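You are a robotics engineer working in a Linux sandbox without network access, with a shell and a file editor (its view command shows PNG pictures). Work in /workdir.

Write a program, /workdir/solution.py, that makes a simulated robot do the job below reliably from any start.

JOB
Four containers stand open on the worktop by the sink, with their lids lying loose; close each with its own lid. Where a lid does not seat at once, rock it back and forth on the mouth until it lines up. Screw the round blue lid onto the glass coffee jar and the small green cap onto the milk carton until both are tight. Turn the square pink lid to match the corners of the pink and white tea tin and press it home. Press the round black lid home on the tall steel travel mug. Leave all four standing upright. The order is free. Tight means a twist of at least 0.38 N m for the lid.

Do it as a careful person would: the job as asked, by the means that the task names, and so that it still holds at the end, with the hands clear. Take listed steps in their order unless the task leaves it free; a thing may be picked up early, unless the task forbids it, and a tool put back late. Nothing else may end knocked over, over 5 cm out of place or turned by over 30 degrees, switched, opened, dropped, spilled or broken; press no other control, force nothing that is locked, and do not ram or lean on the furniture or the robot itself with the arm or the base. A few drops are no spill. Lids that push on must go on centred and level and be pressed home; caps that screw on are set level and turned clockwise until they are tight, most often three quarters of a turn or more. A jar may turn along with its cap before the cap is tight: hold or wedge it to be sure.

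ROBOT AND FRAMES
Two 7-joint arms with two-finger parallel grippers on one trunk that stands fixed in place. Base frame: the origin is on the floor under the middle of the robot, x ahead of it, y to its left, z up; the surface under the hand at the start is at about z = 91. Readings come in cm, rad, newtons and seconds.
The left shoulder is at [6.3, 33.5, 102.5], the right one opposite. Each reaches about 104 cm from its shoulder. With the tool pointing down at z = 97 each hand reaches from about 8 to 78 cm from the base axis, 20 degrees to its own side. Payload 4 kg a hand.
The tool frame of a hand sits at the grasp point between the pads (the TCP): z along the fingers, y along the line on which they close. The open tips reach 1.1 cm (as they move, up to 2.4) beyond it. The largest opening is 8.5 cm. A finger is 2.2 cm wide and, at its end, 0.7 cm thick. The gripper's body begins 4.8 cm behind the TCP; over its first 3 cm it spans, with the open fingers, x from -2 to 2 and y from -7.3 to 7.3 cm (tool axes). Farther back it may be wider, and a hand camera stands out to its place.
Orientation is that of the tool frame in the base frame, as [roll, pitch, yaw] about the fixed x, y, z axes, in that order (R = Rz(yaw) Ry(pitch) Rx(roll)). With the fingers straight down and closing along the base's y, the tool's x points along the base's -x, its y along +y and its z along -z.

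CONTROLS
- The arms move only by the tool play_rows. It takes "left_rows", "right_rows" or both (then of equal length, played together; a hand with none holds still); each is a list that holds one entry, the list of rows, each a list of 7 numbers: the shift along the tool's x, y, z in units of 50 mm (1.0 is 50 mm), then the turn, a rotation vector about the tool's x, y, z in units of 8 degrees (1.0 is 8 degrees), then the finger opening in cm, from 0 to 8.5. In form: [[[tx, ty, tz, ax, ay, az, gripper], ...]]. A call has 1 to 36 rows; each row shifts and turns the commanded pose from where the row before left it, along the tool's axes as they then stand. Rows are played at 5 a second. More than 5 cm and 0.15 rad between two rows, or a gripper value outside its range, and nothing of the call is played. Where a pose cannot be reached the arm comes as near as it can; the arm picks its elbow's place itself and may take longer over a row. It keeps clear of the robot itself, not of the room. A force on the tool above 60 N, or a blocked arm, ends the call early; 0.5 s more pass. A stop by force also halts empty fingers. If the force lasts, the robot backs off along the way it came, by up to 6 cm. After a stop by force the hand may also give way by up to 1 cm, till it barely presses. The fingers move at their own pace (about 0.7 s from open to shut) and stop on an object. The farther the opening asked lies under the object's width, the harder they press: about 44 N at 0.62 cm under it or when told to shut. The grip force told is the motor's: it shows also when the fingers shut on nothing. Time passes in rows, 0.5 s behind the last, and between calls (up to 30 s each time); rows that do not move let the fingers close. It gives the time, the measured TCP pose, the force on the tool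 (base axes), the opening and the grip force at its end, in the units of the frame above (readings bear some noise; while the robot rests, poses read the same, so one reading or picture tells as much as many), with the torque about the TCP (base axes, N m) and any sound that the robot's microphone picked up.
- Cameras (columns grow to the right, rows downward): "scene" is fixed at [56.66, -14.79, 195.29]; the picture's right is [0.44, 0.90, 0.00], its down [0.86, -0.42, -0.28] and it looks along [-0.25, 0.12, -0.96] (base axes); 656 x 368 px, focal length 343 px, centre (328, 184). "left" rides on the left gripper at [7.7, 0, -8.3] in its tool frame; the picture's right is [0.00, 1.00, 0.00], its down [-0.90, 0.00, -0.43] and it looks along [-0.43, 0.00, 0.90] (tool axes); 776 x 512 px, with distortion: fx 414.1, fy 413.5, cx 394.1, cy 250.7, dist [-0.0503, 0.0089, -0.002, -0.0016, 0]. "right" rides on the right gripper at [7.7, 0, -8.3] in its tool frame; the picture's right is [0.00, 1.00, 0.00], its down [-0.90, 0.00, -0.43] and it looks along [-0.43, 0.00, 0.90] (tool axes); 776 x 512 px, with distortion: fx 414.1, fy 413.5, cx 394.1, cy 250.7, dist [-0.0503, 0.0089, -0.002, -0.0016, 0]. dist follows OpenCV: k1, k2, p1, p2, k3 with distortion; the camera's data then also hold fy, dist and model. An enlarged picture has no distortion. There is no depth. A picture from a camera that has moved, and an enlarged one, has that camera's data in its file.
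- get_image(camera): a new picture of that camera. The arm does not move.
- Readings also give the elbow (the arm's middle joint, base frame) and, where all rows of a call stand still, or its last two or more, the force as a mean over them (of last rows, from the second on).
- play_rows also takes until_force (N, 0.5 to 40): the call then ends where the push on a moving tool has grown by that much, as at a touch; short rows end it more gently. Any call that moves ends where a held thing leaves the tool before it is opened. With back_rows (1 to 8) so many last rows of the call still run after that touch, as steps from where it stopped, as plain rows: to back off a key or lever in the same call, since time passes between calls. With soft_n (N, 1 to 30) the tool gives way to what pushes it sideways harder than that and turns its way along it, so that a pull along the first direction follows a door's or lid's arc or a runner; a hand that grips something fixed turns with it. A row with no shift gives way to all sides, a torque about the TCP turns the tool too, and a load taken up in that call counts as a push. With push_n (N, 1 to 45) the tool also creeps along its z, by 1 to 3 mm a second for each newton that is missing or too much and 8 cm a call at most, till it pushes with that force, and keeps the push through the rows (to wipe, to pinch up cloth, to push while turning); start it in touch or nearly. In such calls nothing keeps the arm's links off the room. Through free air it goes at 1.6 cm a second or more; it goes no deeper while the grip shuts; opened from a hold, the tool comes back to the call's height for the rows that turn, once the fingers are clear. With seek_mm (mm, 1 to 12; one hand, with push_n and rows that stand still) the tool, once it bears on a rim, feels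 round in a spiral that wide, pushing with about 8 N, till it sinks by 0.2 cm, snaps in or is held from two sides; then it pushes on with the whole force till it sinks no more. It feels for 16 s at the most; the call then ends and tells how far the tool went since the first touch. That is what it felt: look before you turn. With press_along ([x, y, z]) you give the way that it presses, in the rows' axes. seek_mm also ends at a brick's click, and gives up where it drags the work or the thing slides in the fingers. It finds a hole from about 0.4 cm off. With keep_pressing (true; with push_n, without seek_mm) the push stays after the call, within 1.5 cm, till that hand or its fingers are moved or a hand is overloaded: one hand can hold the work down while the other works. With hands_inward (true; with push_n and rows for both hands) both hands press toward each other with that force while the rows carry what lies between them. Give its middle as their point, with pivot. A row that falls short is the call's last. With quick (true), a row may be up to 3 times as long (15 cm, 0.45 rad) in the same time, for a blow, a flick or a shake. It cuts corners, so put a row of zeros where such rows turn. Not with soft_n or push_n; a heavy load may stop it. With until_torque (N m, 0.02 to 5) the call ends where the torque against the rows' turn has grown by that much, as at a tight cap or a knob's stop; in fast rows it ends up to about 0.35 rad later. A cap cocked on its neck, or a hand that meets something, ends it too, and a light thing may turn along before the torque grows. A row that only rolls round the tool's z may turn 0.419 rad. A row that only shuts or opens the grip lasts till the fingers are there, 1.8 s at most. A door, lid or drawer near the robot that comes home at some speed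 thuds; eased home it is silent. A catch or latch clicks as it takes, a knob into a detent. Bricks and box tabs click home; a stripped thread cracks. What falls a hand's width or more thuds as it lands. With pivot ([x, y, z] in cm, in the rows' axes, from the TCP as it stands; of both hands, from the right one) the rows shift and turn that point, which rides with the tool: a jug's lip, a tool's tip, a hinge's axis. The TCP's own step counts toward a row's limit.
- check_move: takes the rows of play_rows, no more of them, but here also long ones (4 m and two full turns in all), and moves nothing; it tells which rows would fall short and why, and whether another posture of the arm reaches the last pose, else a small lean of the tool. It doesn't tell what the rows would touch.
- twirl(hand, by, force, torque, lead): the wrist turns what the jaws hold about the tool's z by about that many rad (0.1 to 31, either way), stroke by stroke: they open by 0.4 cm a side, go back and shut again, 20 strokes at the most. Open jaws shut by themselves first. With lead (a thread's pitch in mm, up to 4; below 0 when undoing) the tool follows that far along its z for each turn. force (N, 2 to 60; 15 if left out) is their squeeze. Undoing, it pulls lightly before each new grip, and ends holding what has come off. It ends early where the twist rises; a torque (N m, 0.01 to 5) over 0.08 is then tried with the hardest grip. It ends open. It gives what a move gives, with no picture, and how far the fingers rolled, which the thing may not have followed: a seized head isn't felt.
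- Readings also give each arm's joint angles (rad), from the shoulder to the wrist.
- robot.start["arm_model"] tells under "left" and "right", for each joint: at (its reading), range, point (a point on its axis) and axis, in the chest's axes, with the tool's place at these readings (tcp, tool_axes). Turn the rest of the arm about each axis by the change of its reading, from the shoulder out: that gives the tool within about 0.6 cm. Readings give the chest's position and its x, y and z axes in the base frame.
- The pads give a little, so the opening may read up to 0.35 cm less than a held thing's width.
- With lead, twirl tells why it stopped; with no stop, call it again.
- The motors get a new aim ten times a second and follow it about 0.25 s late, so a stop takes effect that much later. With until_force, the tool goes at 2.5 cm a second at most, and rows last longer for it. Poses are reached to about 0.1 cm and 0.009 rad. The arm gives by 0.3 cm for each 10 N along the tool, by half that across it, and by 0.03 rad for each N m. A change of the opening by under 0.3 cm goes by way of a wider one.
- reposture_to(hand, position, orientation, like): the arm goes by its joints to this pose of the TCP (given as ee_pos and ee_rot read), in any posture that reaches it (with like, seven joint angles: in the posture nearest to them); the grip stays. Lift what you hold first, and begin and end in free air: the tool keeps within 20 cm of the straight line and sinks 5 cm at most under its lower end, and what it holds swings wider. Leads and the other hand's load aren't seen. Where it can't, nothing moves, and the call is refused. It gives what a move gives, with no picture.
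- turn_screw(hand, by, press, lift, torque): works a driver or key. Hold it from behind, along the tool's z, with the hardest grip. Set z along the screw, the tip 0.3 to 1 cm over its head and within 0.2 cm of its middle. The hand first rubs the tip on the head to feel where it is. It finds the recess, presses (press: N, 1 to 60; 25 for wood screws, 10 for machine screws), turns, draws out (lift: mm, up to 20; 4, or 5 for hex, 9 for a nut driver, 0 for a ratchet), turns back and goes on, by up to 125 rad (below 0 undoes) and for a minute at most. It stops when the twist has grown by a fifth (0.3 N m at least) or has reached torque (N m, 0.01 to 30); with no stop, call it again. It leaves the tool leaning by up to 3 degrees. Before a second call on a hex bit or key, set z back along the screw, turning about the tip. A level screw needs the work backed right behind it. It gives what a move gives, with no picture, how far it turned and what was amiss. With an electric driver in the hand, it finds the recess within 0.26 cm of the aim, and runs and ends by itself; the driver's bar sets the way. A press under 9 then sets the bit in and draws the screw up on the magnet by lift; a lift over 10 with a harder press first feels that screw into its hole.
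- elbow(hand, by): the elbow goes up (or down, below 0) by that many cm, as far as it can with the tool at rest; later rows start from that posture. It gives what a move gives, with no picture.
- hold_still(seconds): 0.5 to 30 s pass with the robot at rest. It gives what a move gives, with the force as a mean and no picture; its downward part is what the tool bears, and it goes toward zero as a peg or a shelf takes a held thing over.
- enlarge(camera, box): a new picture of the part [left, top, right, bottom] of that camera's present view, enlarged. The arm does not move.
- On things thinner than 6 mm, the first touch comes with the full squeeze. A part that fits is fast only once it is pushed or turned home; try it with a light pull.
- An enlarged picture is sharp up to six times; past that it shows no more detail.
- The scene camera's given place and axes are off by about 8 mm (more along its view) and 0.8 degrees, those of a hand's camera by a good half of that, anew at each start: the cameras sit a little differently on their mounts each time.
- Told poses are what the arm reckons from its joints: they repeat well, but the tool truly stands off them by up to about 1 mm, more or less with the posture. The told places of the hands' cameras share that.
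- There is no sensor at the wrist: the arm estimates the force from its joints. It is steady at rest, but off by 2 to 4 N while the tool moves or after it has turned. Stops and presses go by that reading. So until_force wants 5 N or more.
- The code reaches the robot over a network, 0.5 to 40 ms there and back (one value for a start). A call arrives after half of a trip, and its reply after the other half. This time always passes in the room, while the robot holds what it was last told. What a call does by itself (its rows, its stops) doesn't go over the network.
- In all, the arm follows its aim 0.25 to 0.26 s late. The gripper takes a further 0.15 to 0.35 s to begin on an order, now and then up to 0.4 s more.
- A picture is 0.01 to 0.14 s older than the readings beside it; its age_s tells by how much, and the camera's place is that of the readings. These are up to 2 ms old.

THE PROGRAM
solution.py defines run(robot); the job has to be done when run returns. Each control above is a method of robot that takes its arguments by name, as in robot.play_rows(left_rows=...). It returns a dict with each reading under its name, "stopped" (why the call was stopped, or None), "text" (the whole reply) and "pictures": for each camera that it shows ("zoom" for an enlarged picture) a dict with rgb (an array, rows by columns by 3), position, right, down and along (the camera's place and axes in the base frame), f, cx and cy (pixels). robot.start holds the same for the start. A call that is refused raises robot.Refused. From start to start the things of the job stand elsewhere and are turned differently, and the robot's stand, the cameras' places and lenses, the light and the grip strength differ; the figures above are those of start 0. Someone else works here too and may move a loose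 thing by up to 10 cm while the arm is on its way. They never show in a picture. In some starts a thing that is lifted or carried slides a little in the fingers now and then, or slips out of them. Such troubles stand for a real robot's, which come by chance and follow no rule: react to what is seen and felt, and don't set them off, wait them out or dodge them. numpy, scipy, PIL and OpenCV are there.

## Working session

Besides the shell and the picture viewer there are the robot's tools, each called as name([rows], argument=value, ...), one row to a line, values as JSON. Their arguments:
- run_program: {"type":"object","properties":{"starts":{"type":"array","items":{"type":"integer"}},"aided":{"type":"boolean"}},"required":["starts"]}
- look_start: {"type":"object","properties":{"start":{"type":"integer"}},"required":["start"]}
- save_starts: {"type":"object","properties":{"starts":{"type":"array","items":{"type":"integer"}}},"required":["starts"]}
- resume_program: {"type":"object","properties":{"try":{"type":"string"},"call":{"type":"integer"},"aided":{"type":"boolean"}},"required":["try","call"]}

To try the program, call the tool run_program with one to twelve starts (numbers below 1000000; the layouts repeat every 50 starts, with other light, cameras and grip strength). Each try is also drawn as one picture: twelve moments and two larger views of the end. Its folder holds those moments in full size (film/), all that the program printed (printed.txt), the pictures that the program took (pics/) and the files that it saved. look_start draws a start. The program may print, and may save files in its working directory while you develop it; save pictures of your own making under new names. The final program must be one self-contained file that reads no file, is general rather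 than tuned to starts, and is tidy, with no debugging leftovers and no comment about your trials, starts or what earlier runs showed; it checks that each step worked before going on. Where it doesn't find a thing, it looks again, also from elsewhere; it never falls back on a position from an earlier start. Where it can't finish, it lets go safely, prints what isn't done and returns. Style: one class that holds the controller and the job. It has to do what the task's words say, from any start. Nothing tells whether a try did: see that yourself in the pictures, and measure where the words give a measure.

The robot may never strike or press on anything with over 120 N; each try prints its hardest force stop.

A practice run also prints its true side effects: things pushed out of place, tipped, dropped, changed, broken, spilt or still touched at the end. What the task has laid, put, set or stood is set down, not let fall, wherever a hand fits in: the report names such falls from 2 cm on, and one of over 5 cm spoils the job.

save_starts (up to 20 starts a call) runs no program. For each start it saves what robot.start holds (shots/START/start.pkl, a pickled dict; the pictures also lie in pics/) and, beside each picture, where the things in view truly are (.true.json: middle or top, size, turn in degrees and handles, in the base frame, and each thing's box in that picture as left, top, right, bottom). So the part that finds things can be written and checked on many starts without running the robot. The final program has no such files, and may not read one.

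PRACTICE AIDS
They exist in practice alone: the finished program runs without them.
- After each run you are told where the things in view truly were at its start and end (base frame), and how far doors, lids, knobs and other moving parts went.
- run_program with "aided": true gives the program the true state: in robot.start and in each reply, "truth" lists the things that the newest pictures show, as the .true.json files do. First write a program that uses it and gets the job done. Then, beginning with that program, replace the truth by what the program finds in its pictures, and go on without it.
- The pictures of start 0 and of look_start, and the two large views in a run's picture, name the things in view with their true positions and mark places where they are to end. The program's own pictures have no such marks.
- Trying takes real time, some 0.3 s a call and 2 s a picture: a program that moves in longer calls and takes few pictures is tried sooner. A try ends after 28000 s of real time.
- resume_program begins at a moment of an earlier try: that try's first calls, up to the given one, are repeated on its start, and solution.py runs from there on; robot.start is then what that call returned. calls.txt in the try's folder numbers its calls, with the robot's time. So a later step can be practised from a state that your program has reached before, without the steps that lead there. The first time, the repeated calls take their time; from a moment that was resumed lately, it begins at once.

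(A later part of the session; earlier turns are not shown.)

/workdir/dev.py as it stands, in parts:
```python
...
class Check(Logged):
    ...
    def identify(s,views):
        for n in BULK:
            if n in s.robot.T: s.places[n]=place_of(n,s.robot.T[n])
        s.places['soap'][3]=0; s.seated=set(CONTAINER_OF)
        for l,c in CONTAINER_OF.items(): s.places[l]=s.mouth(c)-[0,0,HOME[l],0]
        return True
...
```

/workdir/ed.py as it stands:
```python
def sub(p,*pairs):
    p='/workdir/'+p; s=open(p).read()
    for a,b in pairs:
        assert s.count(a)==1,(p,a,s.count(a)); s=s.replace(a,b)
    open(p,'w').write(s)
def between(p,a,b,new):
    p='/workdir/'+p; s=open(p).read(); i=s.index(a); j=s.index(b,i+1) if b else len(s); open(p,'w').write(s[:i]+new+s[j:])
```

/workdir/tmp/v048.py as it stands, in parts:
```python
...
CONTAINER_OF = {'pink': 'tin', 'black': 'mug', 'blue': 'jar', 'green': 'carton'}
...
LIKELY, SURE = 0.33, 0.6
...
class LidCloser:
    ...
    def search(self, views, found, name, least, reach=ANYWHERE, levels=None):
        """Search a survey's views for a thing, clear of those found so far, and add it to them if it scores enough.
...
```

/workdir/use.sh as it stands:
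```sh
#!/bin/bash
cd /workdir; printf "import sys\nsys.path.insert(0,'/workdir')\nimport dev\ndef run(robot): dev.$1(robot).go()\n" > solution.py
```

View /workdir/tmp/ends048.png

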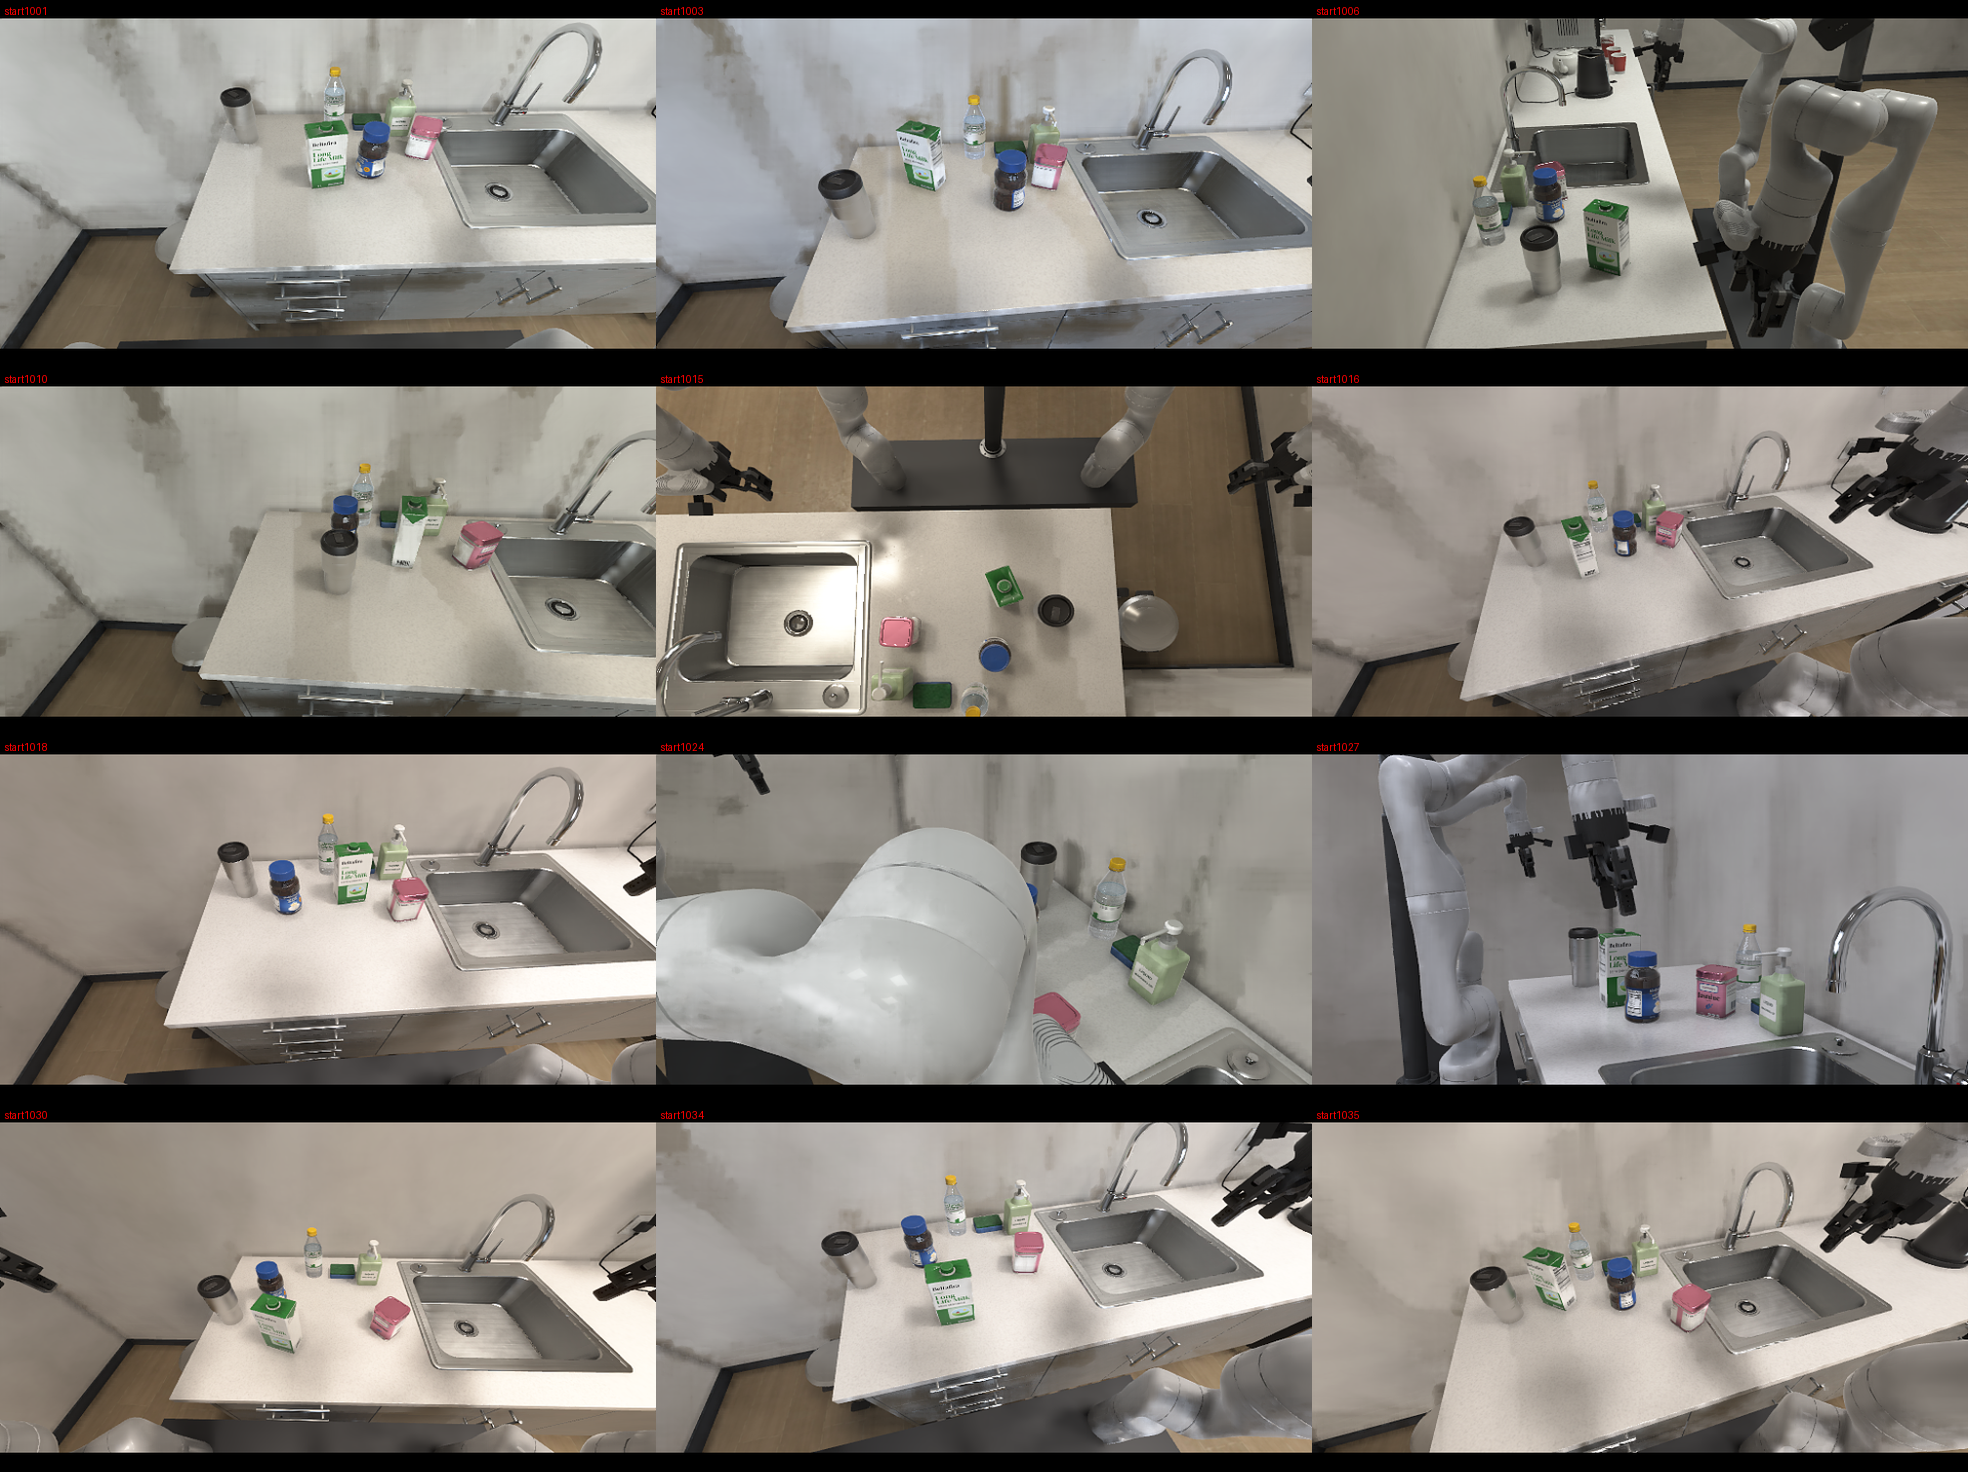

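View /workdir/tmp/slips048.png

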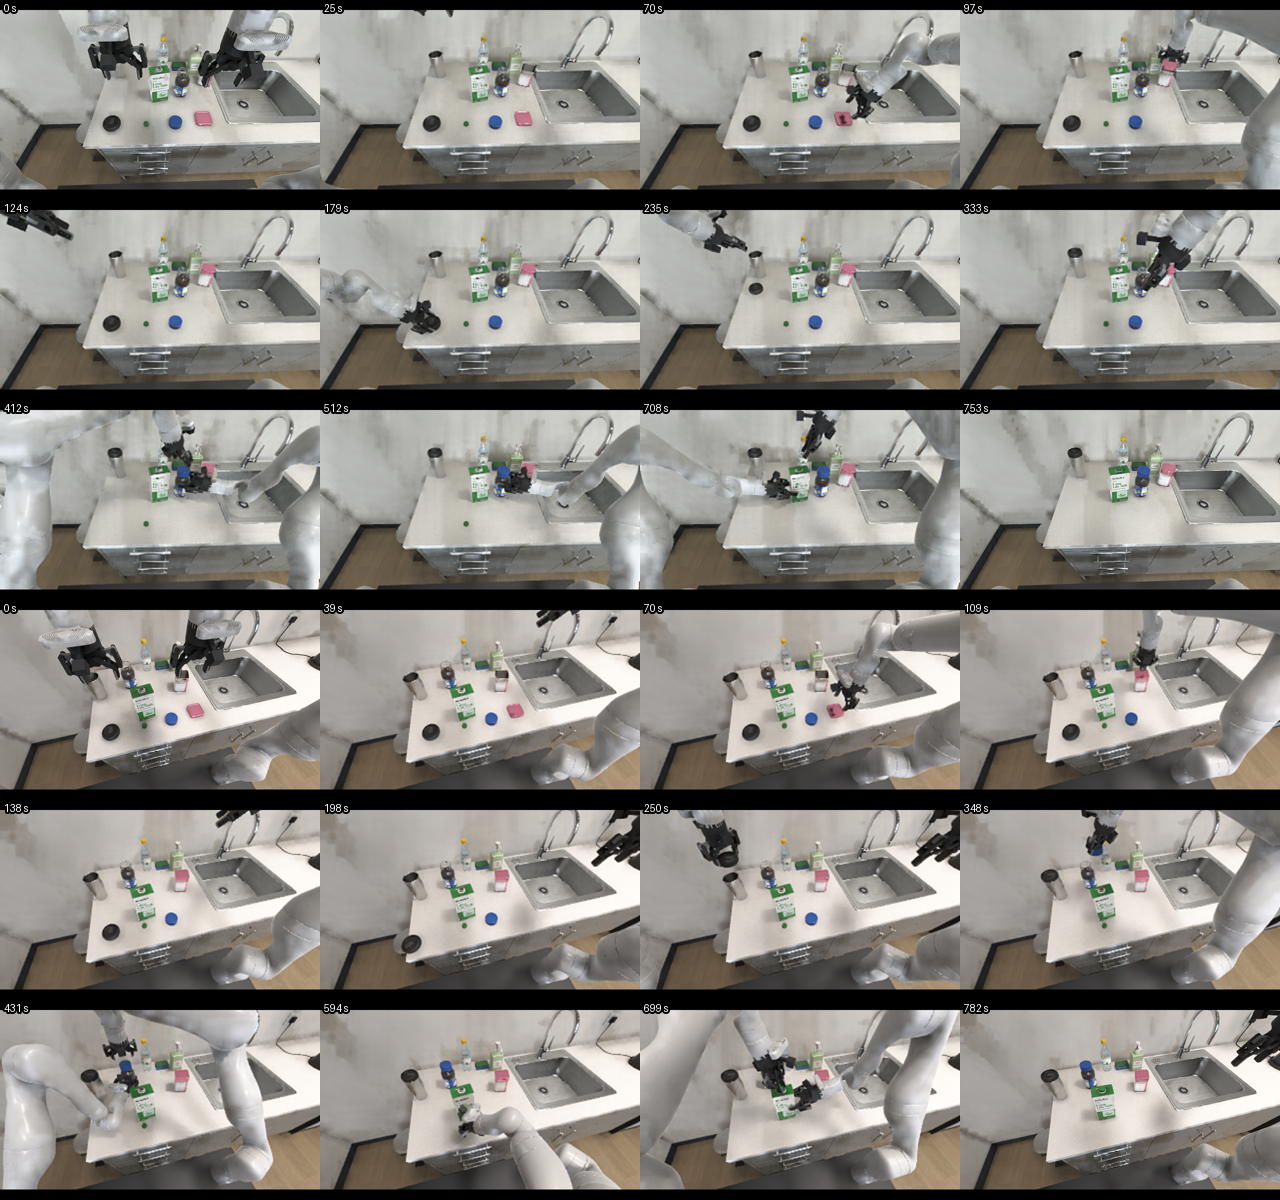

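```bash
cd /workdir && ./use.sh Prove
```

```text
(no output)
```

resume_program(try="048_start1024", call=469, aided=true)

```text
start 1024: the program ran to its end; ended at 895 s after 22 calls; force stops 0; side effects: none; picture: runs/049_start1024/film.png
truly, at the start (base frame, cm): coffee jar middle [66.0, 5.7, 99.1], turned -5.0 degrees; tea tin middle [53.9, -22.2, 96.6], turned -87.0 degrees; long life milk carton middle [49.0, -8.4, 101.1], turned -20.0 degrees; travel mug middle [78.5, 17.6, 98.6], turned -63.0 degrees; lid middle [38.0, 21.0, 92.5], turned 90.0 degrees; lid middle [38.0, 5.0, 91.5], turned 90.0 degrees; lid middle [38.0, -9.0, 92.3], turned 90.0 degrees; lid middle [40.0, -23.0, 91.9], turned 90.0 degrees
truly, at the end (base frame, cm): coffee jar middle [66.1, 5.6, 99.1], turned -11.0 degrees; tea tin middle [54.0, -22.2, 96.6], turned -87.0 degrees; long life milk carton middle [48.7, -8.3, 101.1], turned -20.0 degrees; travel mug middle [78.5, 17.6, 98.6], turned -63.0 degrees; lid middle [54.0, -22.2, 101.7], turned 2.0 degrees
truly, parts that move: washing-up liquid pump slides from 0 (shut) to 13 (open) mm: -0 at the start, -0 to -0 on the way, -0 at the end; top left service counter drawer slides from 0 (shut) to 475 (open) mm: 0 at the start, 0 to 0 on the way, 0 at the end; second left service counter drawer slides from 0 (shut) to 475 (open) mm: 0 at the start, 0 to 0 on the way, 0 at the end
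EXC 'soap'
```

```bash
cd /workdir && cp core.py solution.py && cmp solution.py runs/048_start1024/solution.py && echo "solution.py is identical to the tried file"; mkdir -p /tmp/alone && cp solution.py /tmp/alone/ && cd /tmp/alone && python -c "import solution; print('imports alone:', callable(solution.run))"; grep -c "^class " solution.py; grep -n "open(\|truth\|pickle\|import dev" solution.py
```

```text
solution.py is identical to the tried file
imports alone: True
1
```

```bash
cd /workdir && python - <<'E'
from ed import *
sub('dev.py',("""        s.places['soap'][3]=0; s.seated""","""        for n in ('soap','bottle'):
            if n not in s.places: s.search(views,{k:v for k,v in s.places.items() if k not in CONTAINER_OF},n,LIKELY)
        s.places['soap'][3]=0; s.seated"""))
E
./use.sh Prove; tail -8 runs/049_start1024/log.txt | cut -c1-200
```

```text
  File "/workdir/core.py", line 1168, in survey
    if self.identify(views) and not thorough:
       ~~~~~~~~~~~~~^^^^^^^
  File "/workdir/dev.py", line 222, in identify
    s.places['soap'][3]=0; s.seated=set(CONTAINER_OF)
    ~~~~~~~~^^^^^^^^
KeyError: 'soap'
END closed set() real 44 robot 895.5 {'pink': 100.8, 'black': 105.5, 'blue': 105.0, 'green': 110.5}
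```

resume_program(try="048_start1024", call=469, aided=true)

```text
start 1024: the program ran to its end; ended at 1115 s after 150 calls; force stops 0; side effects: milk was pushed out of place; picture: runs/050_start1024/film.png
truly, at the start (base frame, cm): coffee jar middle [66.0, 5.7, 99.1], turned -5.0 degrees; tea tin middle [53.9, -22.2, 96.6], turned -87.0 degrees; long life milk carton middle [49.0, -8.4, 101.1], turned -20.0 degrees; travel mug middle [78.5, 17.6, 98.6], turned -63.0 degrees; lid middle [38.0, 21.0, 92.5], turned 90.0 degrees; lid middle [38.0, 5.0, 91.5], turned 90.0 degrees; lid middle [38.0, -9.0, 92.3], turned 90.0 degrees; lid middle [40.0, -23.0, 91.9], turned 90.0 degrees
truly, at the end (base frame, cm): coffee jar middle [66.1, 5.5, 99.1], turned -16.0 degrees; tea tin middle [54.0, -22.2, 96.6], turned -87.0 degrees; long life milk carton middle [48.8, -8.4, 101.1], turned -95.0 degrees; travel mug middle [78.5, 17.6, 98.6], turned -63.0 degrees; lid middle [54.0, -22.2, 101.7], turned 2.0 degrees
truly, parts that move: washing-up liquid pump slides from 0 (shut) to 13 (open) mm: -0 at the start, -0 to -0 on the way, -0 at the end
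{'pink': (100.8, 0, 0.0, 0), 'black': (105.5, 0, 0.0, 0), 'blue': (105.0, 0, 0.0, 0), 'green': (110.5, 0, 0.0, 0)}
blue twist by steps [0.55, 0.56, 1.07, 0.99, 0.94, 0.87, 0.9] by strokes []
blue turned on by 0.0
green twist by steps [0.51, 0.48, 0.4, 0.52, 0.25, 0.35, 0.42] by strokes [0.22, 0.41, 0.58]
green turned on by 1.0
```

```bash
cd /workdir && cp core.py solution.py && cmp solution.py runs/048_start1024/solution.py && echo "solution.py is identical to the tried file"
```

```text
solution.py is identical to the tried file
```

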